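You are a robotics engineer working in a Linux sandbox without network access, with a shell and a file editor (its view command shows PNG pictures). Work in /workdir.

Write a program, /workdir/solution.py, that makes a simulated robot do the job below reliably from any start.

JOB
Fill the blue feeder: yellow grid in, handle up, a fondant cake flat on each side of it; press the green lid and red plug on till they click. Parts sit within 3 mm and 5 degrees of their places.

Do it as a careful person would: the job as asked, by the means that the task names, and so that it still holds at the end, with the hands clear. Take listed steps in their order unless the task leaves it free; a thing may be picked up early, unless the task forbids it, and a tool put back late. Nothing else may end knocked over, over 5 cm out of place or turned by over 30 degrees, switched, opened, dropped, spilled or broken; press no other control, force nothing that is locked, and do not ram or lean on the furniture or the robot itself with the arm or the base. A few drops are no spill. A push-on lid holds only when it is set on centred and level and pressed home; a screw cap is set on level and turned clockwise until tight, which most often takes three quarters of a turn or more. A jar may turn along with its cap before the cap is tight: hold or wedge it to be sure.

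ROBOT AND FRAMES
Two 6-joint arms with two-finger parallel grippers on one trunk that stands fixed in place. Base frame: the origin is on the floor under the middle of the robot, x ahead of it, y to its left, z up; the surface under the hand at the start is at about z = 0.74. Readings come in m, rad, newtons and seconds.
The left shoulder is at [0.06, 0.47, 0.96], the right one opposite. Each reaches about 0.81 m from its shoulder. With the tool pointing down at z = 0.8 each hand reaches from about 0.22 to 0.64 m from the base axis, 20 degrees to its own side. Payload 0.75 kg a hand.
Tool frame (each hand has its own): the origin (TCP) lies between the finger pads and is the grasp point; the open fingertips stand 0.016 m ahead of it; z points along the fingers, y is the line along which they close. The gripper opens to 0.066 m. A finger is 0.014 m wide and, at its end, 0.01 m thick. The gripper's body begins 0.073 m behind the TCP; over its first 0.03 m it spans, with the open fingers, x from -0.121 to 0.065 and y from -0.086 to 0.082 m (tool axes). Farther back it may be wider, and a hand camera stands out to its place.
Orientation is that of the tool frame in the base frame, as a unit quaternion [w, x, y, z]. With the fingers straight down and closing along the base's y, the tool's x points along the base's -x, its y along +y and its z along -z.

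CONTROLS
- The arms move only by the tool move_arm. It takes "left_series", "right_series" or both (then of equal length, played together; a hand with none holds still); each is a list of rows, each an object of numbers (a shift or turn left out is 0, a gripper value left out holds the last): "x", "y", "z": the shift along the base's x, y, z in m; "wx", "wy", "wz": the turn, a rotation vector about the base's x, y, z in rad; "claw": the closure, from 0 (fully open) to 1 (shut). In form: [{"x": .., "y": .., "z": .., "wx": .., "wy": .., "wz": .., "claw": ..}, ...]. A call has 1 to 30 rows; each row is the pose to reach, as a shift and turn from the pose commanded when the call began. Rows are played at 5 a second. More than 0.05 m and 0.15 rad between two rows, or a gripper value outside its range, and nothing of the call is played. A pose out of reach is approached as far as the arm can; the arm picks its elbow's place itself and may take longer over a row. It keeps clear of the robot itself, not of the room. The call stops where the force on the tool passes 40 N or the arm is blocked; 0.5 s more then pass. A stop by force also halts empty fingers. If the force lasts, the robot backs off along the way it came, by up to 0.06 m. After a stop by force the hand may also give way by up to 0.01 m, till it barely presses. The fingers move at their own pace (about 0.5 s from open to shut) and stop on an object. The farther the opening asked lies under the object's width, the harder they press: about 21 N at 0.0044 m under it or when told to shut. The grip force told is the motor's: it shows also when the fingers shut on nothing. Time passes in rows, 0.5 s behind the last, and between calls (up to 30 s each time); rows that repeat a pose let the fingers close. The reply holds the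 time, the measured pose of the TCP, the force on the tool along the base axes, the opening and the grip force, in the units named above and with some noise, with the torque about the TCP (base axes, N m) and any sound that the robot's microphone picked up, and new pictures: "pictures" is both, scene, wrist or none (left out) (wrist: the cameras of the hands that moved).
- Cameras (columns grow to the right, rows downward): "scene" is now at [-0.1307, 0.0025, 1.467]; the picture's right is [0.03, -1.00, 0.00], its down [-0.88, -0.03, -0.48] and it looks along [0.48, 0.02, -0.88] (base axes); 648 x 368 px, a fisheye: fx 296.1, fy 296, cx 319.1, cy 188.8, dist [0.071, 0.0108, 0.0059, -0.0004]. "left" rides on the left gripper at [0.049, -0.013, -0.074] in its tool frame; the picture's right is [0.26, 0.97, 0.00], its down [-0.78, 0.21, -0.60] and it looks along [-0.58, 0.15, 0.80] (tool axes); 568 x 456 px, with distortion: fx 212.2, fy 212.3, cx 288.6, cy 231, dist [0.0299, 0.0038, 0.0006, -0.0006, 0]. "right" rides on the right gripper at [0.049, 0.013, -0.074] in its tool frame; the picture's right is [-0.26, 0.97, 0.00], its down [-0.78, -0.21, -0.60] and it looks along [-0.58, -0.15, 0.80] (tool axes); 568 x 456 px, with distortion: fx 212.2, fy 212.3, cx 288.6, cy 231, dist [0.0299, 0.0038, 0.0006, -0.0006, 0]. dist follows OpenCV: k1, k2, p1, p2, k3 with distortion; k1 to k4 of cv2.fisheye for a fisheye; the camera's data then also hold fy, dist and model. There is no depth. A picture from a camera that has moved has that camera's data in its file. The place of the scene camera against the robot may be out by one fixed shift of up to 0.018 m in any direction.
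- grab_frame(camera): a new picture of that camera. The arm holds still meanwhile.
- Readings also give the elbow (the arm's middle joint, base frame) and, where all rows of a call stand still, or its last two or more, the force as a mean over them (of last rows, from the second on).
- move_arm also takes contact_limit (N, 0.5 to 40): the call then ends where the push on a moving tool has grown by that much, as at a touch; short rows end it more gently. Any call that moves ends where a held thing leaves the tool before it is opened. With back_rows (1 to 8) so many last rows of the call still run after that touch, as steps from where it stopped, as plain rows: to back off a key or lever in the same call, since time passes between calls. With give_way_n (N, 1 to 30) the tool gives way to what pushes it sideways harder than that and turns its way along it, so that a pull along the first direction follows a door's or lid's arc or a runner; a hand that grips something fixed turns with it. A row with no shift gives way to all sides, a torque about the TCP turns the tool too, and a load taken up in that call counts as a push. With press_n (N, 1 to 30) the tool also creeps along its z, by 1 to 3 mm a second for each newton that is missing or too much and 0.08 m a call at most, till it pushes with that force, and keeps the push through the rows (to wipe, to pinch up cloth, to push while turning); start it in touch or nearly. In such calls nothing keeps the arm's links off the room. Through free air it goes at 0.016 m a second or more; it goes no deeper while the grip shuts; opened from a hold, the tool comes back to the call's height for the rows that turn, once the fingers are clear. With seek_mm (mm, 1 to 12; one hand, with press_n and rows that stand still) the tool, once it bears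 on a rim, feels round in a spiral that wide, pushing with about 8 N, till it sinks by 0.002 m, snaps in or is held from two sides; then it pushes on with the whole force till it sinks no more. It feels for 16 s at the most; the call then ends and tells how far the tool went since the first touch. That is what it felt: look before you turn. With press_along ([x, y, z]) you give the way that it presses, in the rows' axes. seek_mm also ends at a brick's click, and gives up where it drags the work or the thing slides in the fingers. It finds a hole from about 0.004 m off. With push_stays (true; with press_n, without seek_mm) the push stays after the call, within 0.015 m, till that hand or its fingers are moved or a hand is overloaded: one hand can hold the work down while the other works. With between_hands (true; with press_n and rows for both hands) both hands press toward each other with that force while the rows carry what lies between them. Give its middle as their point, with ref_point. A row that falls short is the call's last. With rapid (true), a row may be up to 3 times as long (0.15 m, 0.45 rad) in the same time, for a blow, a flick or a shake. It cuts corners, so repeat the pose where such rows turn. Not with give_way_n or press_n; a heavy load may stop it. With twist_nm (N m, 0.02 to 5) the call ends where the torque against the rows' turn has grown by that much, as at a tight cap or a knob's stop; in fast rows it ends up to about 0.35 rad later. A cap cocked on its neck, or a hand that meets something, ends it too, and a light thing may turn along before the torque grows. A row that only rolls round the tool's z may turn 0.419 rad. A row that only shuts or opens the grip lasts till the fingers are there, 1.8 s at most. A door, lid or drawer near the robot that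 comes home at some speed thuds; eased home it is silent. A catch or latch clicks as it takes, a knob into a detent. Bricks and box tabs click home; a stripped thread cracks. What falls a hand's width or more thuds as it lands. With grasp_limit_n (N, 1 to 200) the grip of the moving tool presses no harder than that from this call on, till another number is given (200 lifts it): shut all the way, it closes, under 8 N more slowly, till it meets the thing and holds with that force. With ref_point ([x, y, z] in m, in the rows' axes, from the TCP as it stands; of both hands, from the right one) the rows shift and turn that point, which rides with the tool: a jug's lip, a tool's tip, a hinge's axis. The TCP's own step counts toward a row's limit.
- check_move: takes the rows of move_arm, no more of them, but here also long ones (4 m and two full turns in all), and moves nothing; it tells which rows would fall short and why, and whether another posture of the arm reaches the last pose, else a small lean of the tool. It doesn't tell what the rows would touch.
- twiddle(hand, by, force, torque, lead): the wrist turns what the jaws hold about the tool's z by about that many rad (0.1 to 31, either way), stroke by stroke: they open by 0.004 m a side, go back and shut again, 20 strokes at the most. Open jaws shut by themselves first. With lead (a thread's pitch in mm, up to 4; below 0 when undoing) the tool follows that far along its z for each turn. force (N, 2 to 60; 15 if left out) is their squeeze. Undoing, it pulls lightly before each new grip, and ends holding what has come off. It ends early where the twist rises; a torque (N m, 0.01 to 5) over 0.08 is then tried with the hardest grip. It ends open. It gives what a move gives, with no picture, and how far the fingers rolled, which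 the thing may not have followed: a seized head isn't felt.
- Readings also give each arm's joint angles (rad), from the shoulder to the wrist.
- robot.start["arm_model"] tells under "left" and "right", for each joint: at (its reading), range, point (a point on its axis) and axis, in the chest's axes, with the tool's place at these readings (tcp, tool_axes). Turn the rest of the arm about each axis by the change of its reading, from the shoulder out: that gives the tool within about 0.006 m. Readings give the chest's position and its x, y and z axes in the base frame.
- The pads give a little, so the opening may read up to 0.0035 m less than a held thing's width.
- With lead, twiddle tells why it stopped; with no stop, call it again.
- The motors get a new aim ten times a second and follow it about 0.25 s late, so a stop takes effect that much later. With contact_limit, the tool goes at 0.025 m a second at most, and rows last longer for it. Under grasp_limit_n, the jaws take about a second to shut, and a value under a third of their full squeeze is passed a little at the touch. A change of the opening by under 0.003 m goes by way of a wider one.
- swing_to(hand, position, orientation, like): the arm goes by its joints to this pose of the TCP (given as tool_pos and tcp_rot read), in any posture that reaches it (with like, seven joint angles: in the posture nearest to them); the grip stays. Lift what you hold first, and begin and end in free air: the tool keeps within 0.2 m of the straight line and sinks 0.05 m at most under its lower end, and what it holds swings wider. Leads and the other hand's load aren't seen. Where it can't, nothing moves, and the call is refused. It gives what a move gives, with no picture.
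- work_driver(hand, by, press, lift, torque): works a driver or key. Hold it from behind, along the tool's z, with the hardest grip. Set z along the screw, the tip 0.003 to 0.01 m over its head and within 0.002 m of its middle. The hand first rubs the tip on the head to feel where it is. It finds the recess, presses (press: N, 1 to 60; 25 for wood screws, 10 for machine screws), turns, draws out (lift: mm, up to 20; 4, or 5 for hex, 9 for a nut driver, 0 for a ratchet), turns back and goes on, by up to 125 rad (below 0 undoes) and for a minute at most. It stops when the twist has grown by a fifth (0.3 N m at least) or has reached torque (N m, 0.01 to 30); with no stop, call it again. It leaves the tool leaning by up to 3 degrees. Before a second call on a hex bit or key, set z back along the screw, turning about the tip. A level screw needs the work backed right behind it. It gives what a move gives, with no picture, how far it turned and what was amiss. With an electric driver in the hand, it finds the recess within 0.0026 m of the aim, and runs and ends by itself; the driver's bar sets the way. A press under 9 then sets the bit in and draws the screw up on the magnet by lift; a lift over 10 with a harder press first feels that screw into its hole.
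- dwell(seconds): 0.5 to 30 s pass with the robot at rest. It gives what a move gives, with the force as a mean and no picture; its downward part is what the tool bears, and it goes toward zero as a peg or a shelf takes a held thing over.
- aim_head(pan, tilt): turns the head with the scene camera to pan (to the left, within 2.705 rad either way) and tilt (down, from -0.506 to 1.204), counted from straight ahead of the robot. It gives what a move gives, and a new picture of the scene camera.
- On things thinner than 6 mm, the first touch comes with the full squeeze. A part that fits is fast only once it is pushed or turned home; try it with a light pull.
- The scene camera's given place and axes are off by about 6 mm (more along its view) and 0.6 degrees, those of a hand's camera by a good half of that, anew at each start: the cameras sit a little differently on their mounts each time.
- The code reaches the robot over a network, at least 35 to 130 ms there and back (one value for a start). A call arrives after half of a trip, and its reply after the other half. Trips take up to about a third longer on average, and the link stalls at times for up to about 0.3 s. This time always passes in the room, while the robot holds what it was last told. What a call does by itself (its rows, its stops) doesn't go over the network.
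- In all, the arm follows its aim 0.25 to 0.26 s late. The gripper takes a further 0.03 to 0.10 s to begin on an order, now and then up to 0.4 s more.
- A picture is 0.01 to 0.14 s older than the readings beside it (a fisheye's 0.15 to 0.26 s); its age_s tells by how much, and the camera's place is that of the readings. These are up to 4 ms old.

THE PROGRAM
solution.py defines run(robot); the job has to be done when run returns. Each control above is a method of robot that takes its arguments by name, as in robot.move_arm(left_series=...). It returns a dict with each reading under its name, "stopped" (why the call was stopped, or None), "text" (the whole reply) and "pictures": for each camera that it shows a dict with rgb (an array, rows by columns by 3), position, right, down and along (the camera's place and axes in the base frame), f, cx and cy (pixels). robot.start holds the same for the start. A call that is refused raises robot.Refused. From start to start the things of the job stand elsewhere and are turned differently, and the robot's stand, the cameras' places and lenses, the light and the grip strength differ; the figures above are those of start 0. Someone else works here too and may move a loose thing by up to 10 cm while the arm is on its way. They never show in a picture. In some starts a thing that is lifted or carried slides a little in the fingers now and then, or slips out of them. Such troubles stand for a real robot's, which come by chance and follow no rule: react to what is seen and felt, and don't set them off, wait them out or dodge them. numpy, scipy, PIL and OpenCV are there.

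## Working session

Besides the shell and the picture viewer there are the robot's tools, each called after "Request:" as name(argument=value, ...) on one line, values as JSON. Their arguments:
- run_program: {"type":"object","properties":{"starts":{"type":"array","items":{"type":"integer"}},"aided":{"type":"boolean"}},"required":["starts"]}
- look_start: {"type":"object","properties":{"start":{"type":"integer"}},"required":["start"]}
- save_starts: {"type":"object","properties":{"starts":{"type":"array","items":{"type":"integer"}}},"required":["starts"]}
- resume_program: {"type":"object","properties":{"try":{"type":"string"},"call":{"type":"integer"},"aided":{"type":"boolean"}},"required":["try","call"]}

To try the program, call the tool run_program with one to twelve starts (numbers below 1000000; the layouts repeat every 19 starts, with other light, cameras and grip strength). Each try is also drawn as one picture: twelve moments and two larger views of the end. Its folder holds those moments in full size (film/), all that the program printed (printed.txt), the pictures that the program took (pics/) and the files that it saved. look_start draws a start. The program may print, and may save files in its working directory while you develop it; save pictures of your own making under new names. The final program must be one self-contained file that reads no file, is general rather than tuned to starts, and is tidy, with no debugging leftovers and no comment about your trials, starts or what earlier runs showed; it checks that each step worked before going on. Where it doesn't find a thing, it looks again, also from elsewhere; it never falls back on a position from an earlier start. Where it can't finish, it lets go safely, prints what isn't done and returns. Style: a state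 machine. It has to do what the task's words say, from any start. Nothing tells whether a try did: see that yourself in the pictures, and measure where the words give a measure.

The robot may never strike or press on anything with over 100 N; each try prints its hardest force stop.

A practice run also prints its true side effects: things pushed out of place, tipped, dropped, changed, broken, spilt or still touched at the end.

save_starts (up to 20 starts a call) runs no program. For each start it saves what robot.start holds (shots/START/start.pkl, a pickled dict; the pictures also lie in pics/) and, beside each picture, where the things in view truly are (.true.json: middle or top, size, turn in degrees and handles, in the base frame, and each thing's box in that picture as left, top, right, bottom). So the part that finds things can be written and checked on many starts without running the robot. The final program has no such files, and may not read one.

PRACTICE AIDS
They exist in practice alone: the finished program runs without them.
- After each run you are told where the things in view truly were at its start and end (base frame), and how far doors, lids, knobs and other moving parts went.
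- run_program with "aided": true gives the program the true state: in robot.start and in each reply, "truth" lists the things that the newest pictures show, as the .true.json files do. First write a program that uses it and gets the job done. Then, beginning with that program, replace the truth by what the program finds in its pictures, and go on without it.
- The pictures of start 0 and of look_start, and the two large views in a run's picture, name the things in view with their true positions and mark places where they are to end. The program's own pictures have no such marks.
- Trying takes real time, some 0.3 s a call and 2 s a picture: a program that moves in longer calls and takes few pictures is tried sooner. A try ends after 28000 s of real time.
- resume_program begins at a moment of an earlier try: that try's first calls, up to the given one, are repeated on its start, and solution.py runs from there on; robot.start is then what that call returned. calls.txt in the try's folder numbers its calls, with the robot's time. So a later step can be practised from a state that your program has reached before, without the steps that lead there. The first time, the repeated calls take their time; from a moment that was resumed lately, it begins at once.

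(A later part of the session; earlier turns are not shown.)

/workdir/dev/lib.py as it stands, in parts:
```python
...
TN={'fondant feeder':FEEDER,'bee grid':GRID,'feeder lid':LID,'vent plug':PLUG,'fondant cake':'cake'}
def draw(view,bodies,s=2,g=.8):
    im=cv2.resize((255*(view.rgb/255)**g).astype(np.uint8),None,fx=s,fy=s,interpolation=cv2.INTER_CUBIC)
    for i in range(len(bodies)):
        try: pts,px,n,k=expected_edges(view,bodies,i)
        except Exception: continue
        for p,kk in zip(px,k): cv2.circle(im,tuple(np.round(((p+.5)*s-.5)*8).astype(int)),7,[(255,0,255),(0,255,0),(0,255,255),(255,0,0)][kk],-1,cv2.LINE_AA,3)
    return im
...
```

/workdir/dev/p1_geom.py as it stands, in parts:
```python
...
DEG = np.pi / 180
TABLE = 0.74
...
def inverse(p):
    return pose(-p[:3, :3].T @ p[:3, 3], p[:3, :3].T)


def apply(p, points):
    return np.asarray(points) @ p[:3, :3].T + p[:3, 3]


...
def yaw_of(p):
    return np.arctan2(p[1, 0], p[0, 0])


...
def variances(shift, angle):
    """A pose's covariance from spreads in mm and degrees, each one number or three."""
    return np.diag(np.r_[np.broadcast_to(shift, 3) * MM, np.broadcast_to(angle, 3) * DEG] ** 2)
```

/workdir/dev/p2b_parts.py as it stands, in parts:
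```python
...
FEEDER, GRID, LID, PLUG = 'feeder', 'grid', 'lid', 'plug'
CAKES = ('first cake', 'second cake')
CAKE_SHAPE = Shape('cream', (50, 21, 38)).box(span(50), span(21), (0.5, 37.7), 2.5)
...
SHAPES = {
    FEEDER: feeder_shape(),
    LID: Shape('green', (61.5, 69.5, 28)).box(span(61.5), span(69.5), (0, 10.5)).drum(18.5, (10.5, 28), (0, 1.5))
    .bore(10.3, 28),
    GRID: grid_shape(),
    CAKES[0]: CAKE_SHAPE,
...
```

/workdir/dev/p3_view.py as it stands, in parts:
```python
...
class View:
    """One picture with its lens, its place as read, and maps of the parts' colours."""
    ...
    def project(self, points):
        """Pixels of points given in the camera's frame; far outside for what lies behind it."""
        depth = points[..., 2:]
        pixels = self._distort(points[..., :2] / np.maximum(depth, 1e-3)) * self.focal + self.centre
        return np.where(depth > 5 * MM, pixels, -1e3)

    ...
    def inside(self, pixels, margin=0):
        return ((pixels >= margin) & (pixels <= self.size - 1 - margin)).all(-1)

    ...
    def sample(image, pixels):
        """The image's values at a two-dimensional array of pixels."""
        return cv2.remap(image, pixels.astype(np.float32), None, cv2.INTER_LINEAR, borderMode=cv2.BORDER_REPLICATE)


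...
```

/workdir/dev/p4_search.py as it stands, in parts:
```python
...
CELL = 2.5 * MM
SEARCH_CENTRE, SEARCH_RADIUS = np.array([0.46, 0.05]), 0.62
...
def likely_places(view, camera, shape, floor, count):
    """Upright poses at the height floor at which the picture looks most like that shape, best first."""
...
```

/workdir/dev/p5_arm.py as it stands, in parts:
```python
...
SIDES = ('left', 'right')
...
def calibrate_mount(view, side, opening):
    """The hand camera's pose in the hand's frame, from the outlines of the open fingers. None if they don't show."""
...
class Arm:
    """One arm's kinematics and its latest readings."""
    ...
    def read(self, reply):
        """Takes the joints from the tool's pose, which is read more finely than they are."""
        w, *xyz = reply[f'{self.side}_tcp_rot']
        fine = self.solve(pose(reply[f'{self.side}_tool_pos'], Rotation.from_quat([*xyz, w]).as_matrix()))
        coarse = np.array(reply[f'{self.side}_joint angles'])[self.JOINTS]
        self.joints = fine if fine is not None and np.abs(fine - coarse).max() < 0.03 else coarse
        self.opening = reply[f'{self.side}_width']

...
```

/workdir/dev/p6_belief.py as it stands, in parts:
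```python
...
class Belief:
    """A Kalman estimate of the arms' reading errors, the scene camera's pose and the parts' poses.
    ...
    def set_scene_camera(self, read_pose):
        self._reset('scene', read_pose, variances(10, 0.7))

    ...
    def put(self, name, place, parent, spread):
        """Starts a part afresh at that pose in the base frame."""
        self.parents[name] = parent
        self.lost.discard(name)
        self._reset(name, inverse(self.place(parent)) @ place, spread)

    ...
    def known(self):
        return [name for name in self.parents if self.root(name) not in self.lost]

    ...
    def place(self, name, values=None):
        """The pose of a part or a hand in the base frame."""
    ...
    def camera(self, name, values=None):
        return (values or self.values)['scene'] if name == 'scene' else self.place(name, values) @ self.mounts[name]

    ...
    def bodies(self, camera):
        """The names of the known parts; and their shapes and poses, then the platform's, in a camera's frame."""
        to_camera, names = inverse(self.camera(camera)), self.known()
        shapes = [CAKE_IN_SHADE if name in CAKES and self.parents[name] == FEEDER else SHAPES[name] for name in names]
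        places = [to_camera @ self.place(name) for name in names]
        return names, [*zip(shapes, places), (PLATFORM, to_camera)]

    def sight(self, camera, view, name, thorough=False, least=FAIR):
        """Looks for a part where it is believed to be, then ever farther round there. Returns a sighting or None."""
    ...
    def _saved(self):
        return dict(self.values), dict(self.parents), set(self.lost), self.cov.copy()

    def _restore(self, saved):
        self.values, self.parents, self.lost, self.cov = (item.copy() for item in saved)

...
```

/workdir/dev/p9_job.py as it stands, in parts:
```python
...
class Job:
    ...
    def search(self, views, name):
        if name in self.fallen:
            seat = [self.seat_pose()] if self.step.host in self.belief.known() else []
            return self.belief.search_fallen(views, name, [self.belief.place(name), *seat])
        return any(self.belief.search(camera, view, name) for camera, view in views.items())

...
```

```bash
cd /workdir; grep -n -E "plan |TROUBLE|searched|see |== (approach|choose)" runs/034_start206/trace.txt | sed -n '20,90p' | cut -c1-220
```

```text
46: 61    see l:firs 0.88/90/2
50: 64    see l:firs 0.79/71/2
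53: 66    see r:feed 0.87/257/9  s:feed 0.89/177/1  l:feed 0.87/53/5
54: 69    see l:firs 0.84/94/2  r:firs 0.84/123/0  r:feed 0.94/199/2  s:firs 0.84/90/0  s:feed 0.81/118/1  l:feed 0.89/62/3
58: 72    see l:firs 0.84/92/1  r:firs 0.76/116/1  r:feed 0.88/180/4  s:firs 0.68/78/0  s:feed 0.80/112/1  l:feed 0.87/54/2
62: 84    see l:firs 0.78/82/0  r:firs 0.60/61/0  r:feed 0.90/182/1  s:firs 0.73/60/0  s:feed 0.82/104/1  l:feed 0.84/65/1
67: 87    see r:feed 0.94/248/3  r:firs 0.83/71/2  s:feed 0.72/120/1  s:firs 0.79/52/0  l:feed 0.80/128/2  l:firs 0.90/81/5
70: 90    see r:feed 0.90/228/1  s:feed 0.82/115/0  l:feed 0.82/94/2
75:106    see r:feed 0.91/241/1  r:firs 0.86/74/1  s:feed 0.83/149/1  s:firs 0.87/52/0  l:feed 0.87/116/1  l:firs 0.91/67/2
77:106 == choose first cake
78:106 plan second cake right 25.4 tilt 55 skew 0 seating 0
79:106 == approach second cake
80:110    see r:seco 0.16/34/-1  r!:seco 0.16/34/-1  r:seco 0.16/34/-1  r:seco 0.16/35/-1
81:110 TROUBLE the second cake isn't where it was
83:111 == choose second cake
84:112    see 
85:112    searched ['left', 'right', 'scene'] missing ['second cake'] EST [ 506. -149.  759.] tilt 0 TRUE [(505, 76, 766, 0), (531, 343, 759, 0)]
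86:117    see 
87:117    searched ['scene'] missing [] EST [ 496. -139.  759.] tilt 0 TRUE [(505, 76, 766, 0), (531, 343, 759, 0)]
88:117 plan second cake right 27.9 tilt 55 skew 0 seating 0
89:117 == approach second cake
90:120    see r:seco 0.26/34/-1  r!:seco 0.10/24/-1  r:seco 0.26/34/-1  r:seco 0.29/34/-1
91:120 TROUBLE the second cake isn't where it was
93:121 == choose second cake
94:122    see 
95:122    searched ['left', 'right', 'scene'] missing ['second cake'] EST [ 496. -139.  759.] tilt 0 TRUE [(505, 76, 766, 0), (531, 343, 759, 0)]
96:125    see 
97:125    searched ['scene'] missing [] EST [ 495. -138.  759.] tilt 0 TRUE [(505, 76, 766, 0), (531, 343, 759, 0)]
98:125 plan second cake right 28.4 tilt 55 skew 6 seating 0
99:125 == approach second cake
100:128    see r:seco 0.32/37/-1  r!:seco 0.30/36/-1  r:seco 0.32/37/-1  r:seco 0.32/38/-1
101:128 TROUBLE the second cake isn't where it was
103:129 == choose second cake
104:130    see 
105:130    searched ['left', 'right', 'scene'] missing [] EST [534. 325. 759.] tilt 0 TRUE [(505, 76, 766, 0), (531, 343, 759, 0)]
106:130 plan second cake left 0.5 tilt -10 skew 0 seating 0
107:130 == approach second cake
108:133    see l:seco 0.89/88/4
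110:135    see l:seco 0.90/89/2
112:139    see l:seco 0.89/88/1
116:142    see l:seco 0.90/80/0
119:145    see r:feed 0.86/293/1  s:feed 0.86/118/8  l:feed 0.96/231/3
120:149    see l:seco 0.87/74/0  r:seco 0.67/85/2  r:feed 0.84/247/3  s:seco 0.84/88/1  s:feed 0.93/122/0  l:feed 0.89/85/1
124:155    see l:seco 0.80/71/0  r:seco 0.78/98/2  r:feed 0.86/244/2  s:seco 0.44/57/-1  s:feed 0.88/116/0  l:feed 0.89/82/3
128:169    see l:seco 0.92/79/0  r:seco 0.41/52/-1  r:feed 0.88/263/1  s:seco 0.47/29/-1  s:feed 0.82/100/0  l:feed 0.84/127/0
133:172    see r:feed 0.91/300/1  r:seco 0.85/70/1  s:feed 0.65/113/2  s:seco 0.88/47/0  l:feed 0.95/267/2  l:seco 0.92/90/2
136:173    see r:firs 0.86/73/1  s:firs 0.17/27/-1  l:firs 0.70/54/2
139:174    see r:feed 0.92/305/0  r:firs 0.86/73/1  s:feed 0.63/109/2  s:firs 0.15/27/-1  l:feed 0.96/268/2  l:firs 0.73/54/2
142:178    see r:feed 0.91/291/0  s:feed 0.63/116/1  l:feed 0.95/184/0
147:192    see r:feed 0.91/297/1  r:firs 0.86/50/0  s:feed 0.65/127/2  s:firs 0.85/51/1  l:feed 0.95/180/0  l:firs 0.92/64/2
149:192 == choose first cake
```

```bash
cd /workdir; sed -n 1,14p runs/034_start206/trace.txt | cut -c1-200; cat dev/ov.py; cat dev/lib.py; python3 dev/ov.py 034_start206 117,130 s
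```

```text
  0 mount right True
  0 mount left True
  0 == survey 
  4 known ['feeder', 'lid', 'grid', 'first cake', 'second cake', 'plug']
  4 == choose 
  4 plan grid left 4.0 tilt 0 skew 0 seating 0
  4 == approach grid
  7    see l:grid 0.98/355/34
  7 == reach grid
  9    see l:grid 0.97/366/6
 14    steer 1.3/18 1.0/14 1.2/9 0.6/6 0.7/1 [-0.1 -1.0 1.5 -0.9 -0.0 -0.0]
 15    see l:grid 0.91/332/1
 15    grip error [0.0 -1.2 1.2 -0.8 -0.0 -0.1]
 15 == grasp grid
exec(open('/workdir/dev/lib.py').read())
# usage: ov.py run calls(comma) [cams] [crop px] [scale]
log=pickle.load(open(f'runs/{sys.argv[1]}/log.pkl','rb'))
cams=sys.argv[3] if len(sys.argv)>3 else 'lrs'
ims=[]
for i in map(int,sys.argv[2].split(',')):
    name,kw,rep,ex=log[i]
    for c,p in (rep.get('pictures') or {}).items():
        if c[0] not in cams: continue
        v=View(p); b=ex.get('bodies',{}).get(c,[]); bodies=[(SHAPES[n],q) for n,q in b]
        s=4 if c=='scene' else 1.5
        if 'raw' in sys.argv: bodies=[]
        im=draw(v,bodies,s)
        pts=[v.project(q[:3,3]) for n,q in b if n==ex['names'][0]]
        cx,cy=(pts[0]*s if pts else np.array(im.shape[1::-1])/2)
        W,H=620,520
        x0=int(np.clip(cx-W/2,0,im.shape[1]-W)); y0=int(np.clip(cy-H/2,0,im.shape[0]-H))
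        ims.append(lab(im[y0:y0+H,x0:x0+W],f'{i}{c}'))
montage(ims,'my/a.png',3)
import sys,pickle,json,time,glob
for f in ('p1_geom','p2_shapes','p2b_parts','p3_view','p4_search','p5_arm','p6_belief','p7_plan'): exec(compile(open(f'/workdir/dev/{f}.py').read(),f,'exec'))
sys.path.insert(0,"/workdir/dev"); from mont import *
np.set_printoptions(precision=2,suppress=True,linewidth=200)
TN={'fondant feeder':FEEDER,'bee grid':GRID,'feeder lid':LID,'vent plug':PLUG,'fondant cake':'cake'}
def draw(view,bodies,s=2,g=.8):
    im=cv2.resize((255*(view.rgb/255)**g).astype(np.uint8),None,fx=s,fy=s,interpolation=cv2.INTER_CUBIC)
    for i in range(len(bodies)):
        try: pts,px,n,k=expected_edges(view,bodies,i)
        except Exception: continue
        for p,kk in zip(px,k): cv2.circle(im,tuple(np.round(((p+.5)*s-.5)*8).astype(int)),7,[(255,0,255),(0,255,0),(0,255,255),(255,0,0)][kk],-1,cv2.LINE_AA,3)
    return im
def restore(log,i,j=None):
    """belief as after look i (arms read from call j)"""
    arms={h:Arm(h,log[0][2]) for h in SIDES}; B=Belief(arms)
    for a in arms.values(): a.read(log[i if j is None else j][2])
    B.values,B.parents,B.mounts,B.cov=pickle.loads(log[i][3]['belief'])
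    return B
def show(d): return '[' + ' '.join('%.1f' % v for v in np.r_[d[:3] / MM, d[3:] / DEG]) + ']'
```

View /workdir/my/a.png

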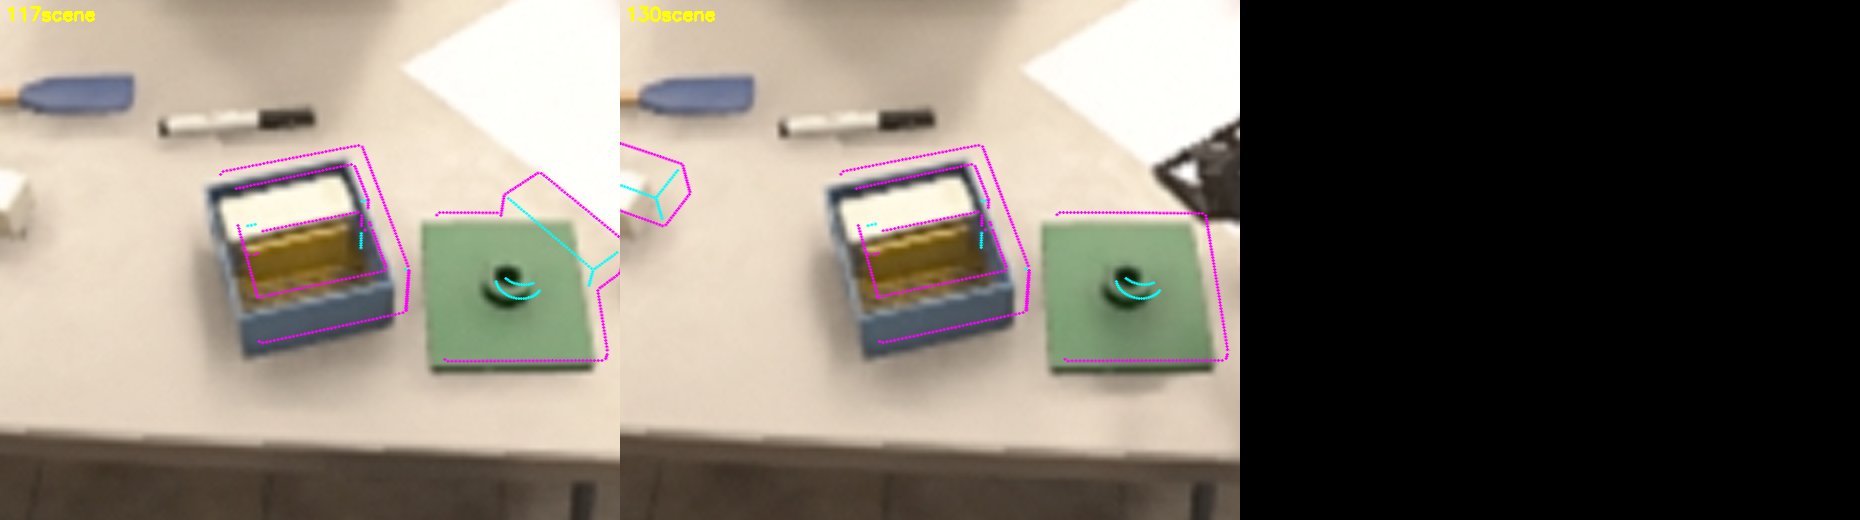

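```bash
cd /workdir; cat > dev/t25.py <<'EOF'
exec(open('/workdir/dev/lib.py').read())
def note(*a): pass
log=pickle.load(open(f'runs/{sys.argv[1]}/log.pkl','rb'))
i=int(sys.argv[2]); rep=log[i][2]
v=View(rep['pictures']['scene'])
arms={h:Arm(h,log[0][2]) for h in SIDES}; B=Belief(arms); B.set_scene_camera(v.read_pose)
for n in (FEEDER,LID,GRID): print(n,B.search('scene',v,n))
print([(t['name'],t['centre']) for t in rep['truth'] if 'cake' in t['name']])
for p in likely_places(v,B.camera('scene'),CAKE_SHAPE,TABLE,8):
    sv=B._saved(); B.put(CAKES[0],p,None,variances((8,8,.1),(.1,.1,12)))
    s=B.sight('scene',v,CAKES[0]); l=B.last
    print(p[:2,3],round(yaw_of(p)/DEG), s and (round(s.support,2),s.edges,(B.camera('scene')@s.place)[:3,3]), l and round(l.support,2))
    B._restore(sv)
for n in CAKES: print(n,B.search('scene',v,n), B.place(n)[:3,3])
im=draw(v,B.bodies('scene')[1][:-1],3)
cv2.imwrite('my/a.png',im[150:800,300:1600,::-1])
EOF
python3 dev/t25.py 034_start206 4
```

```text
feeder True
lid True
grid True
[('fondant cake', [0.412, 0.389, 0.759]), ('fondant cake', [0.531, 0.343, 0.759])]
[0.39 0.4 ] 24 (np.float64(0.83), 79, array([0.39, 0.4 , 0.74])) 0.83
[ 0.78 -0.41] 120 None 0.28
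[ 0.49 -0.14] 48 (np.float64(0.53), 52, array([ 0.49, -0.14,  0.74])) 0.5
[ 0.43 -0.27] 144 None 0.0
[ 0.47 -0.43] 24 None 0.01
[ 0.38 -0.26] 12 None 0.0
[ 0.53 -0.1 ] 30 None 0.46
[ 0.6  -0.43] 24 None 0.0
first cake True [0.39 0.4  0.74]Traceback (most recent call last):
  File "/workdir/dev/t25.py", line 14, in <module>
    for n in CAKES: print(n,B.search('scene',v,n), B.place(n)[:3,3])
                                                   ~~~~~~~^^^
  File "p6_belief", line 82, in place
KeyError: 'second cake'
```

View /workdir/my/a.png

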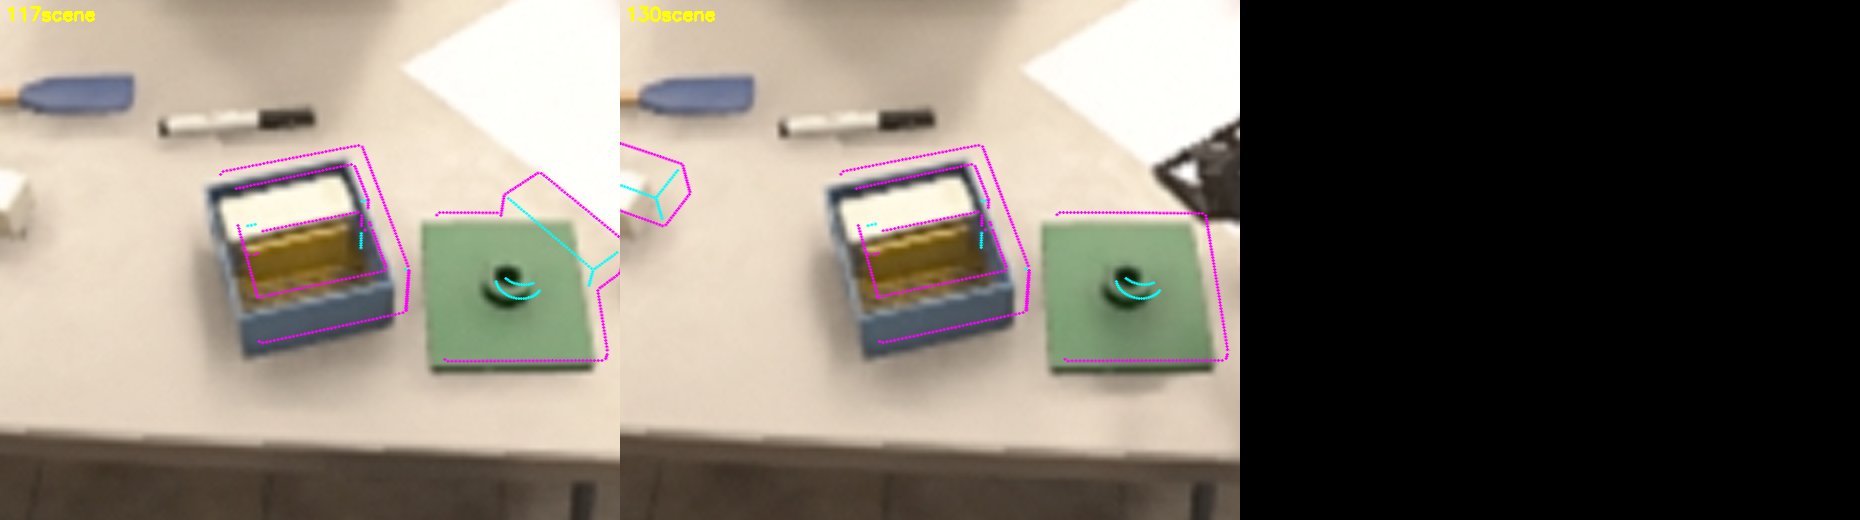

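```bash
cd /workdir; sed -i 's/^for n in CAKES: print(n,B.search(.scene.,v,n), B.place(n)\[:3,3\])/for n in CAKES: print(n,B.search("scene",v,n) and B.place(n)[:3,3])/' dev/t25.py; python3 dev/t25.py 034_start206 4
```

```text
feeder True
lid True
grid True
[('fondant cake', [0.412, 0.389, 0.759]), ('fondant cake', [0.531, 0.343, 0.759])]
[0.39 0.4 ] 24 (np.float64(0.83), 79, array([0.39, 0.4 , 0.74])) 0.83
[ 0.78 -0.41] 120 None 0.28
[ 0.49 -0.14] 48 (np.float64(0.53), 52, array([ 0.49, -0.14,  0.74])) 0.5
[ 0.43 -0.27] 144 None 0.0
[ 0.47 -0.43] 24 None 0.01
[ 0.38 -0.26] 12 None 0.0
[ 0.53 -0.1 ] 30 None 0.46
[ 0.6  -0.43] 24 None 0.0
first cake [0.39 0.4  0.74]
second cake False
```

View /workdir/my/a.png

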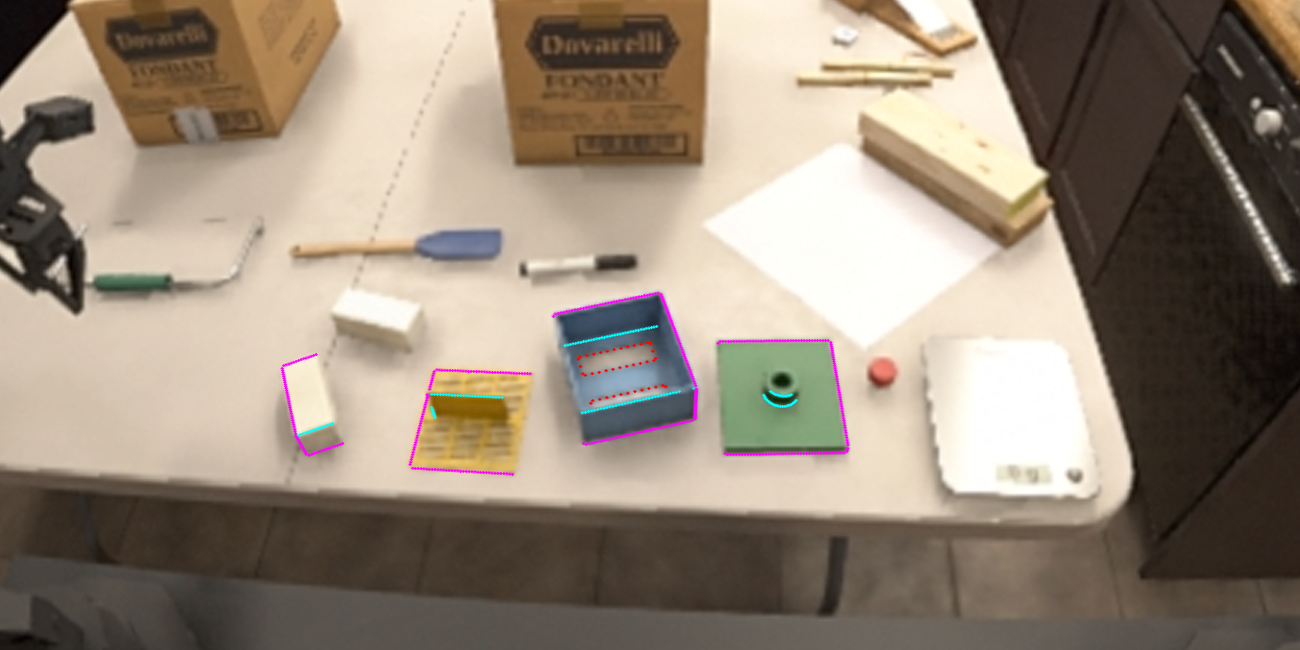

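```bash
cd /workdir; ls shots | tr '\n' ' '; echo; ls runs/*/log.pkl | tr '\n' ' '; echo; df -h . | tail -1; cat > /tmp/d1.py <<'EOF'
exec(open('/workdir/dev/lib.py').read())
log=pickle.load(open(f'runs/034_start206/log.pkl','rb'))
rep=log[4][2]; view=View(rep['pictures']['scene']); camera=view.read_pose; shape=CAKE_SHAPE
half = int(SEARCH_RADIUS / CELL)
x, y = np.meshgrid(*(centre + np.arange(-half, half + 1) * CELL for centre in SEARCH_CENTRE))
pixels = view.project(apply(inverse(camera), np.stack([x, y, np.full_like(x, TABLE + .038)], -1)))
own = view.sample(view.maps[shape.colour], pixels) * view.inside(pixels)
tone = view.sample(view.light + 1.5 * view.cream, pixels)
level = np.median(tone[own > 0.9])
coarse = np.clip((np.where(own > 0.9, tone, level) - level) * 200 + 128, 0, 255).astype(np.uint8)
relief = tone - level - (cv2.medianBlur(coarse, 61).astype(np.float32) - 128) / 200
ev = np.where(own > 0.9, np.clip(relief, -0.05, 0.3), -0.05)
rgb=view.sample(view.rgb,pixels)
f=lambda a: cv2.resize(np.ascontiguousarray(a[60:440,130:380].swapaxes(0,1)[::-1,::-1]),None,fx=2.4,fy=2.4)
a=f(rgb).astype(np.uint8); b=np.repeat(np.clip(f(ev)[...,None]*800+60,0,255),3,2).astype(np.uint8)
cv2.imwrite('my/a.png',np.hstack([a,b])[...,::-1])
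for p in ((.412,.389,.778),(.531,.343,.778),(.56,.26,.74)):
    u=view.project(apply(inverse(camera),np.array([p]))).round().astype(int)[0]; print(view.smooth[u[1],u[0]], view.white)
EOF
python3 /tmp/d1.py
```

```text
0 1 10 11 12 13 14 15 16 17 18 2 3 4 5 6 7 8 9 
runs/003_start0/log.pkl runs/004_start0/log.pkl runs/004_start11/log.pkl runs/009_start21/log.pkl runs/029_start85/log.pkl runs/029_start86/log.pkl runs/029_start87/log.pkl runs/030_start86/log.pkl runs/030_start88/log.pkl runs/031_start89/log.pkl runs/032_start89/log.pkl runs/032_start90/log.pkl runs/033_start200/log.pkl runs/033_start201/log.pkl runs/033_start202/log.pkl runs/033_start203/log.pkl runs/033_start204/log.pkl runs/033_start205/log.pkl runs/034_start206/log.pkl runs/034_start207/log.pkl 
/dev/vda        252G  3.4G   78G   5% /
[248.11 234.42 201.43] [1.1  1.   0.88]
[237.12 224.55 206.31] [1.1  1.   0.88]
[234.47 216.37 191.41] [1.1  1.   0.88]
```

View /workdir/my/a.png

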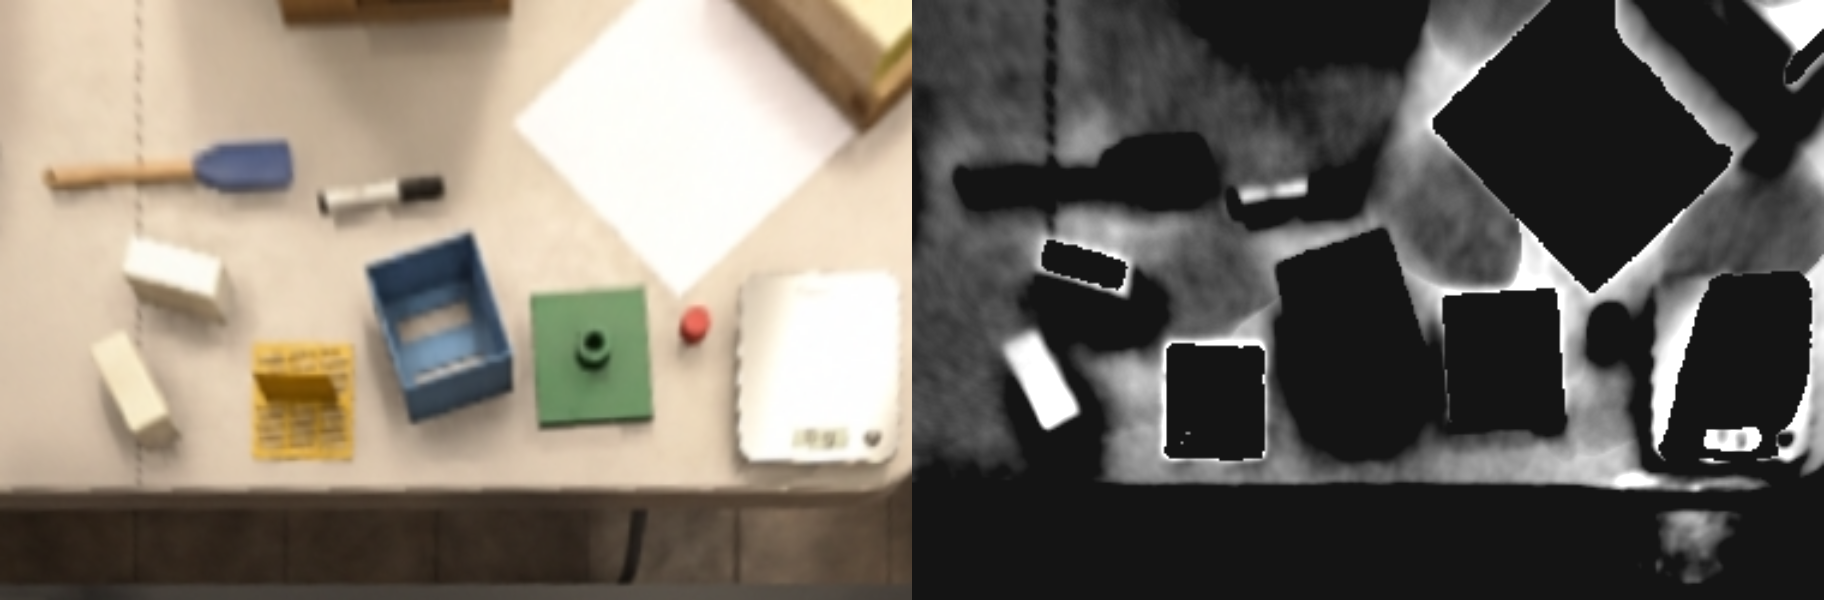

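Request:
save_starts(starts=[300,301,302,303,304,305,306,307,308,309,310,311,312,313,314,315,316,317,318,319])

```text
shots/300: start.pkl, pics/000_scene.true.json, pics/000_right.true.json, pics/000_left.true.json
shots/301: start.pkl, pics/000_scene.true.json, pics/000_right.true.json, pics/000_left.true.json
shots/302: start.pkl, pics/000_scene.true.json, pics/000_right.true.json, pics/000_left.true.json
shots/303: start.pkl, pics/000_scene.true.json, pics/000_right.true.json, pics/000_left.true.json
shots/304: start.pkl, pics/000_scene.true.json, pics/000_right.true.json, pics/000_left.true.json
shots/305: start.pkl, pics/000_scene.true.json, pics/000_right.true.json, pics/000_left.true.json
shots/306: start.pkl, pics/000_scene.true.json, pics/000_right.true.json, pics/000_left.true.json
shots/307: start.pkl, pics/000_scene.true.json, pics/000_right.true.json, pics/000_left.true.json
shots/308: start.pkl, pics/000_scene.true.json, pics/000_right.true.json, pics/000_left.true.json
shots/309: start.pkl, pics/000_scene.true.json, pics/000_right.true.json, pics/000_left.true.json
shots/310: start.pkl, pics/000_scene.true.json, pics/000_right.true.json, pics/000_left.true.json
shots/311: start.pkl, pics/000_scene.true.json, pics/000_right.true.json, pics/000_left.true.json
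shots/312: start.pkl, pics/000_scene.true.json, pics/000_right.true.json, pics/000_left.true.json
shots/313: start.pkl, pics/000_scene.true.json, pics/000_right.true.json, pics/000_left.true.json
shots/314: start.pkl, pics/000_scene.true.json, pics/000_right.true.json, pics/000_left.true.json
shots/315: start.pkl, pics/000_scene.true.json, pics/000_right.true.json, pics/000_left.true.json
shots/316: start.pkl, pics/000_scene.true.json, pics/000_right.true.json, pics/000_left.true.json
shots/317: start.pkl, pics/000_scene.true.json, pics/000_right.true.json, pics/000_left.true.json
shots/318: start.pkl, pics/000_scene.true.json, pics/000_right.true.json, pics/000_left.true.json
shots/319: start.pkl, pics/000_scene.true.json, pics/000_right.true.json, pics/000_left.true.json
```

Request:
save_starts(starts=[320,321,322,323,324,325,326,327,328,329,330,331,332,333,334,335,336,337,338,339])

```text
shots/320: start.pkl, pics/000_scene.true.json, pics/000_right.true.json, pics/000_left.true.json
shots/321: start.pkl, pics/000_scene.true.json, pics/000_right.true.json, pics/000_left.true.json
shots/322: start.pkl, pics/000_scene.true.json, pics/000_right.true.json, pics/000_left.true.json
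shots/323: start.pkl, pics/000_scene.true.json, pics/000_right.true.json, pics/000_left.true.json
shots/324: start.pkl, pics/000_scene.true.json, pics/000_right.true.json, pics/000_left.true.json
shots/325: start.pkl, pics/000_scene.true.json, pics/000_right.true.json, pics/000_left.true.json
shots/326: start.pkl, pics/000_scene.true.json, pics/000_right.true.json, pics/000_left.true.json
shots/327: start.pkl, pics/000_scene.true.json, pics/000_right.true.json, pics/000_left.true.json
shots/328: start.pkl, pics/000_scene.true.json, pics/000_right.true.json, pics/000_left.true.json
shots/329: start.pkl, pics/000_scene.true.json, pics/000_right.true.json, pics/000_left.true.json
shots/330: start.pkl, pics/000_scene.true.json, pics/000_right.true.json, pics/000_left.true.json
shots/331: start.pkl, pics/000_scene.true.json, pics/000_right.true.json, pics/000_left.true.json
shots/332: start.pkl, pics/000_scene.true.json, pics/000_right.true.json, pics/000_left.true.json
shots/333: start.pkl, pics/000_scene.true.json, pics/000_right.true.json, pics/000_left.true.json
shots/334: start.pkl, pics/000_scene.true.json, pics/000_right.true.json, pics/000_left.true.json
shots/335: start.pkl, pics/000_scene.true.json, pics/000_right.true.json, pics/000_left.true.json
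shots/336: start.pkl, pics/000_scene.true.json, pics/000_right.true.json, pics/000_left.true.json
shots/337: start.pkl, pics/000_scene.true.json, pics/000_right.true.json, pics/000_left.true.json
shots/338: start.pkl, pics/000_scene.true.json, pics/000_right.true.json, pics/000_left.true.json
shots/339: start.pkl, pics/000_scene.true.json, pics/000_right.true.json, pics/000_left.true.json
```

Request:
save_starts(starts=[340,341,342,343,344,345,346,347,348,349,350,351,352,353,354,355,356,357,358,359])

```text
shots/340: start.pkl, pics/000_scene.true.json, pics/000_right.true.json, pics/000_left.true.json
shots/341: start.pkl, pics/000_scene.true.json, pics/000_right.true.json, pics/000_left.true.json
shots/342: start.pkl, pics/000_scene.true.json, pics/000_right.true.json, pics/000_left.true.json
shots/343: start.pkl, pics/000_scene.true.json, pics/000_right.true.json, pics/000_left.true.json
shots/344: start.pkl, pics/000_scene.true.json, pics/000_right.true.json, pics/000_left.true.json
shots/345: start.pkl, pics/000_scene.true.json, pics/000_right.true.json, pics/000_left.true.json
shots/346: start.pkl, pics/000_scene.true.json, pics/000_right.true.json, pics/000_left.true.json
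shots/347: start.pkl, pics/000_scene.true.json, pics/000_right.true.json, pics/000_left.true.json
shots/348: start.pkl, pics/000_scene.true.json, pics/000_right.true.json, pics/000_left.true.json
shots/349: start.pkl, pics/000_scene.true.json, pics/000_right.true.json, pics/000_left.true.json
shots/350: start.pkl, pics/000_scene.true.json, pics/000_right.true.json, pics/000_left.true.json
shots/351: start.pkl, pics/000_scene.true.json, pics/000_right.true.json, pics/000_left.true.json
shots/352: start.pkl, pics/000_scene.true.json, pics/000_right.true.json, pics/000_left.true.json
shots/353: start.pkl, pics/000_scene.true.json, pics/000_right.true.json, pics/000_left.true.json
shots/354: start.pkl, pics/000_scene.true.json, pics/000_right.true.json, pics/000_left.true.json
shots/355: start.pkl, pics/000_scene.true.json, pics/000_right.true.json, pics/000_left.true.json
shots/356: start.pkl, pics/000_scene.true.json, pics/000_right.true.json, pics/000_left.true.json
shots/357: start.pkl, pics/000_scene.true.json, pics/000_right.true.json, pics/000_left.true.json
shots/358: start.pkl, pics/000_scene.true.json, pics/000_right.true.json, pics/000_left.true.json
shots/359: start.pkl, pics/000_scene.true.json, pics/000_right.true.json, pics/000_left.true.json
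```

Request:
save_starts(starts=[360,361,362,363,364,365,366,367,368,369,370,371,372,373,374,375,376,377,378,379])

```text
shots/360: start.pkl, pics/000_scene.true.json, pics/000_right.true.json, pics/000_left.true.json
shots/361: start.pkl, pics/000_scene.true.json, pics/000_right.true.json, pics/000_left.true.json
shots/362: start.pkl, pics/000_scene.true.json, pics/000_right.true.json, pics/000_left.true.json
shots/363: start.pkl, pics/000_scene.true.json, pics/000_right.true.json, pics/000_left.true.json
shots/364: start.pkl, pics/000_scene.true.json, pics/000_right.true.json, pics/000_left.true.json
shots/365: start.pkl, pics/000_scene.true.json, pics/000_right.true.json, pics/000_left.true.json
shots/366: start.pkl, pics/000_scene.true.json, pics/000_right.true.json, pics/000_left.true.json
shots/367: start.pkl, pics/000_scene.true.json, pics/000_right.true.json, pics/000_left.true.json
shots/368: start.pkl, pics/000_scene.true.json, pics/000_right.true.json, pics/000_left.true.json
shots/369: start.pkl, pics/000_scene.true.json, pics/000_right.true.json, pics/000_left.true.json
shots/370: start.pkl, pics/000_scene.true.json, pics/000_right.true.json, pics/000_left.true.json
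shots/371: start.pkl, pics/000_scene.true.json, pics/000_right.true.json, pics/000_left.true.json
shots/372: start.pkl, pics/000_scene.true.json, pics/000_right.true.json, pics/000_left.true.json
shots/373: start.pkl, pics/000_scene.true.json, pics/000_right.true.json, pics/000_left.true.json
shots/374: start.pkl, pics/000_scene.true.json, pics/000_right.true.json, pics/000_left.true.json
shots/375: start.pkl, pics/000_scene.true.json, pics/000_right.true.json, pics/000_left.true.json
shots/376: start.pkl, pics/000_scene.true.json, pics/000_right.true.json, pics/000_left.true.json
shots/377: start.pkl, pics/000_scene.true.json, pics/000_right.true.json, pics/000_left.true.json
shots/378: start.pkl, pics/000_scene.true.json, pics/000_right.true.json, pics/000_left.true.json
shots/379: start.pkl, pics/000_scene.true.json, pics/000_right.true.json, pics/000_left.true.json
```

```bash
cd /workdir; grep -l shots dev/t*.py; ls shots/0 shots/0/pics; python3 -c "
import json;d=json.load(open('shots/0/pics/000_scene.true.json'));print(d if isinstance(d,dict) else d[:4])" | cut -c1-900
```

```text
dev/t5.py
dev/t6.py
dev/t7.py
shots/0:
pics
start.pkl

shots/0/pics:
000_left.json
000_left.png
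000_left.true.json
000_right.json
000_right.png
000_right.true.json
000_scene.json
000_scene.png
000_scene.true.json
{'time_s': 0.0, 'things': [{'name': 'fondant feeder', 'centre': [0.34, 0.064, 0.767], 'size': [0.116, 0.132, 0.054], 'yaw': -94.0, 'tilt': 0, 'foot_top_z': [0.74, 0.794], 'box': [272, 135, 320, 186]}, {'name': 'bee grid', 'centre': [0.319, 0.212, 0.762], 'size': [0.108, 0.124, 0.045], 'yaw': -97.0, 'tilt': 0, 'foot_top_z': [0.74, 0.785], 'box': [224, 150, 271, 190]}, {'name': 'fondant cake', 'centre': [0.406, 0.47, 0.759], 'size': [0.1, 0.042, 0.038], 'yaw': 162.0, 'tilt': 0, 'foot_top_z': [0.74, 0.778], 'box': [159, 126, 190, 158]}, {'name': 'fondant cake', 'centre': [0.329, 0.319, 0.759], 'size': [0.1, 0.042, 0.038], 'yaw': 171.0, 'tilt': 0, 'foot_top_z': [0.74, 0.778], 'box': [199, 144, 226, 180]}, {'name': 'feeder lid', 'centre': [0.335, -0.087, 0.754], 'size': [0.123, 0.139, 0.028], 'yaw': -100.0, 'tilt': 0, 'foot_top_z': [0.74, 0.768], 'box': [324, 144, 373, 193]}, {'name': 'vent p
```

```bash
cd /workdir; cat > dev/t26.py <<'EOF'
exec(open('/workdir/dev/lib.py').read())
# survey search on saved starts: misses and false finds
import os, multiprocessing
cv2.setNumThreads(1)
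def note(*a): pass
def one(n):
    st=pickle.load(open(f'shots/{n}/start.pkl','rb')); T=json.load(open(f'shots/{n}/pics/000_scene.true.json'))['things']
    v=View(st['pictures']['scene']); arms={h:Arm(h,st) for h in SIDES}; B=Belief(arms); B.set_scene_camera(v.read_pose)
    out=[]; sup={}
    for name in SHAPES:
        if B.search('scene',v,name): sup[name]=B.last.support if B.last else -1
    for t in T:
        k=TN.get(t['name'])
        if not k: continue
        l,u,r,d=t['box']; dark=float(v.maps['black'][u:d,l:r].mean())
        hit=[m for m in B.known() if k in m and np.linalg.norm(B.place(m)[:2,3]-t['centre'][:2])<.035]
        out.append((k,'ok' if hit else 'MISS',round(dark,2),round(sup[hit[0]],2) if hit else None))
    for m in B.known():
        if not any(TN.get(t['name'],'-') in m and np.linalg.norm(B.place(m)[:2,3]-t['centre'][:2])<.035 for t in T): out.append((m,'FALSE',B.place(m)[:2,3].round(2).tolist(),round(sup[m],2)))
    cal=[calibrate_mount(View(st['pictures'][h]),h,arms[h].opening) is not None for h in SIDES]
    return n,out,cal,v.white
if __name__=='__main__':
    ns=[int(a) for a in sys.argv[1:]] or sorted(map(int,os.listdir('shots')))
    with multiprocessing.Pool(2) as p: R=p.map(one,ns)
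    for n,out,cal,w in R:
        bad=[o for o in out if o[1]=='FALSE' or (o[1]=='MISS' and o[2]<.15)]
        if bad or not all(cal): print(n,bad,cal,w)
    A=[o for r in R for o in r[1]]
    for k in TN.values():
        S=[o[3] for o in A if o[0]==k and o[1]=='ok' and o[2]<.05]
        print(k,'ok',sum(o[0]==k and o[1]=='ok' for o in A),'miss',sum(o[0]==k and o[1]=='MISS' for o in A),'support pct',np.percentile(S,[0,5,25,50]))
EOF
time OMP_NUM_THREADS=1 OPENBLAS_NUM_THREADS=1 python3 dev/t26.py
```

```text
/workdir/dev/t26.py:15: RuntimeWarning: Mean of empty slice.
  l,u,r,d=t['box']; dark=float(v.maps['black'][u:d,l:r].mean())
numpy/_core/_methods.py:144: RuntimeWarning: invalid value encountered in scalar divide
  ret = ret.dtype.type(ret / rcount)
multiprocessing.pool.RemoteTraceback: 
"""
Traceback (most recent call last):
  File "/workdir/dev/t26.py", line 15, in one
    l,u,r,d=t['box']; dark=float(v.maps['black'][u:d,l:r].mean())
            ~^^^^^^^
KeyError: 'box'
"""

The above exception was the direct cause of the following exception:

Traceback (most recent call last):
  File "/workdir/dev/t26.py", line 24, in <module>
    with multiprocessing.Pool(2) as p: R=p.map(one,ns)
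                                         ~~~~~^^^^^^^^
KeyError: 'box'

real	4m36.129s
user	7m41.169s
sys	0m50.255s
```

```bash
cd /workdir; sed -i "s/l,u,r,d=t\['box'\]; dark=float(v.maps\['black'\]\[u:d,l:r\].mean())/l,u,r,d=t.get('box',(0,0,0,0)); dark=float(v.maps['black'][u:d,l:r].mean()) if r>l and d>u else 1./" dev/t26.py; time OMP_NUM_THREADS=1 OPENBLAS_NUM_THREADS=1 python3 dev/t26.py
```

```text
11 [('cake', 'MISS', 0.0, None)] [True, True] [1.06 1.   0.93]
18 [('grid', 'MISS', 0.0, None)] [True, True] [1.05 1.   0.97]
300 [] [False, True] [1.1  1.   0.92]
303 [('grid', 'MISS', 0.0, None)] [True, True] [1.04 1.   0.98]
307 [('grid', 'MISS', 0.01, None)] [True, True] [1.08 1.   0.91]
308 [] [True, False] [1.08 1.   0.91]
309 [('cake', 'MISS', 0.01, None)] [True, True] [1.13 1.   0.9 ]
312 [] [True, False] [1.14 1.   0.89]
317 [('grid', 'MISS', 0.05, None)] [True, True] [1.05 1.   0.97]
318 [('cake', 'MISS', 0.03, None), ('first cake', 'FALSE', [0.54, 0.42], np.float64(0.8))] [True, True] [1.09 1.   0.92]
322 [('grid', 'MISS', 0.0, None)] [True, True] [1.1  1.   0.89]
325 [('second cake', 'FALSE', [0.63, 0.44], np.float64(0.62))] [True, True] [1.11 1.   0.91]
327 [('cake', 'MISS', 0.01, None)] [True, True] [1.1  1.   0.91]
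341 [('grid', 'MISS', 0.0, None)] [True, True] [1.13 1.   0.92]
343 [] [True, False] [1.11 1.   0.93]
344 [('cake', 'MISS', 0.03, None)] [True, True] [1.12 1.   0.87]
350 [('cake', 'MISS', 0.0, None)] [True, False] [1.1  1.   0.92]
353 [] [True, False] [1.12 1.   0.96]
356 [] [False, True] [1.12 1.   0.92]
360 [('grid', 'MISS', 0.01, None)] [True, True] [1.09 1.   0.96]
364 [('grid', 'MISS', 0.0, None)] [True, True] [1.06 1.   0.96]
365 [] [True, False] [1.1  1.   0.94]
374 [('grid', 'MISS', 0.06, None)] [True, True] [1.08 1.   0.98]
375 [] [False, True] [1.08 1.   0.95]
378 [] [False, True] [1.06 1.   0.94]
379 [('grid', 'MISS', 0.0, None)] [True, True] [1.1  1.   0.93]
feeder ok 99 miss 0 support pct [0.88 0.89 0.92 0.93]
grid ok 89 miss 10 support pct [0.51 0.61 0.76 0.82]
lid ok 99 miss 0 support pct [0.77 0.91 0.93 0.95]
plug ok 94 miss 5 support pct [0.85 0.86 0.89 0.92]
cake ok 188 miss 10 support pct [0.55 0.64 0.72 0.81]/workdir/dev/t26.py:15: RuntimeWarning: Mean of empty slice.
  l,u,r,d=t.get('box',(0,0,0,0)); dark=float(v.maps['black'][u:d,l:r].mean()) if r>l and d>u else 1.
numpy/_core/_methods.py:144: RuntimeWarning: invalid value encountered in scalar divide
  ret = ret.dtype.type(ret / rcount)

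real	6m6.191s
user	10m8.716s
sys	1m5.868s
```

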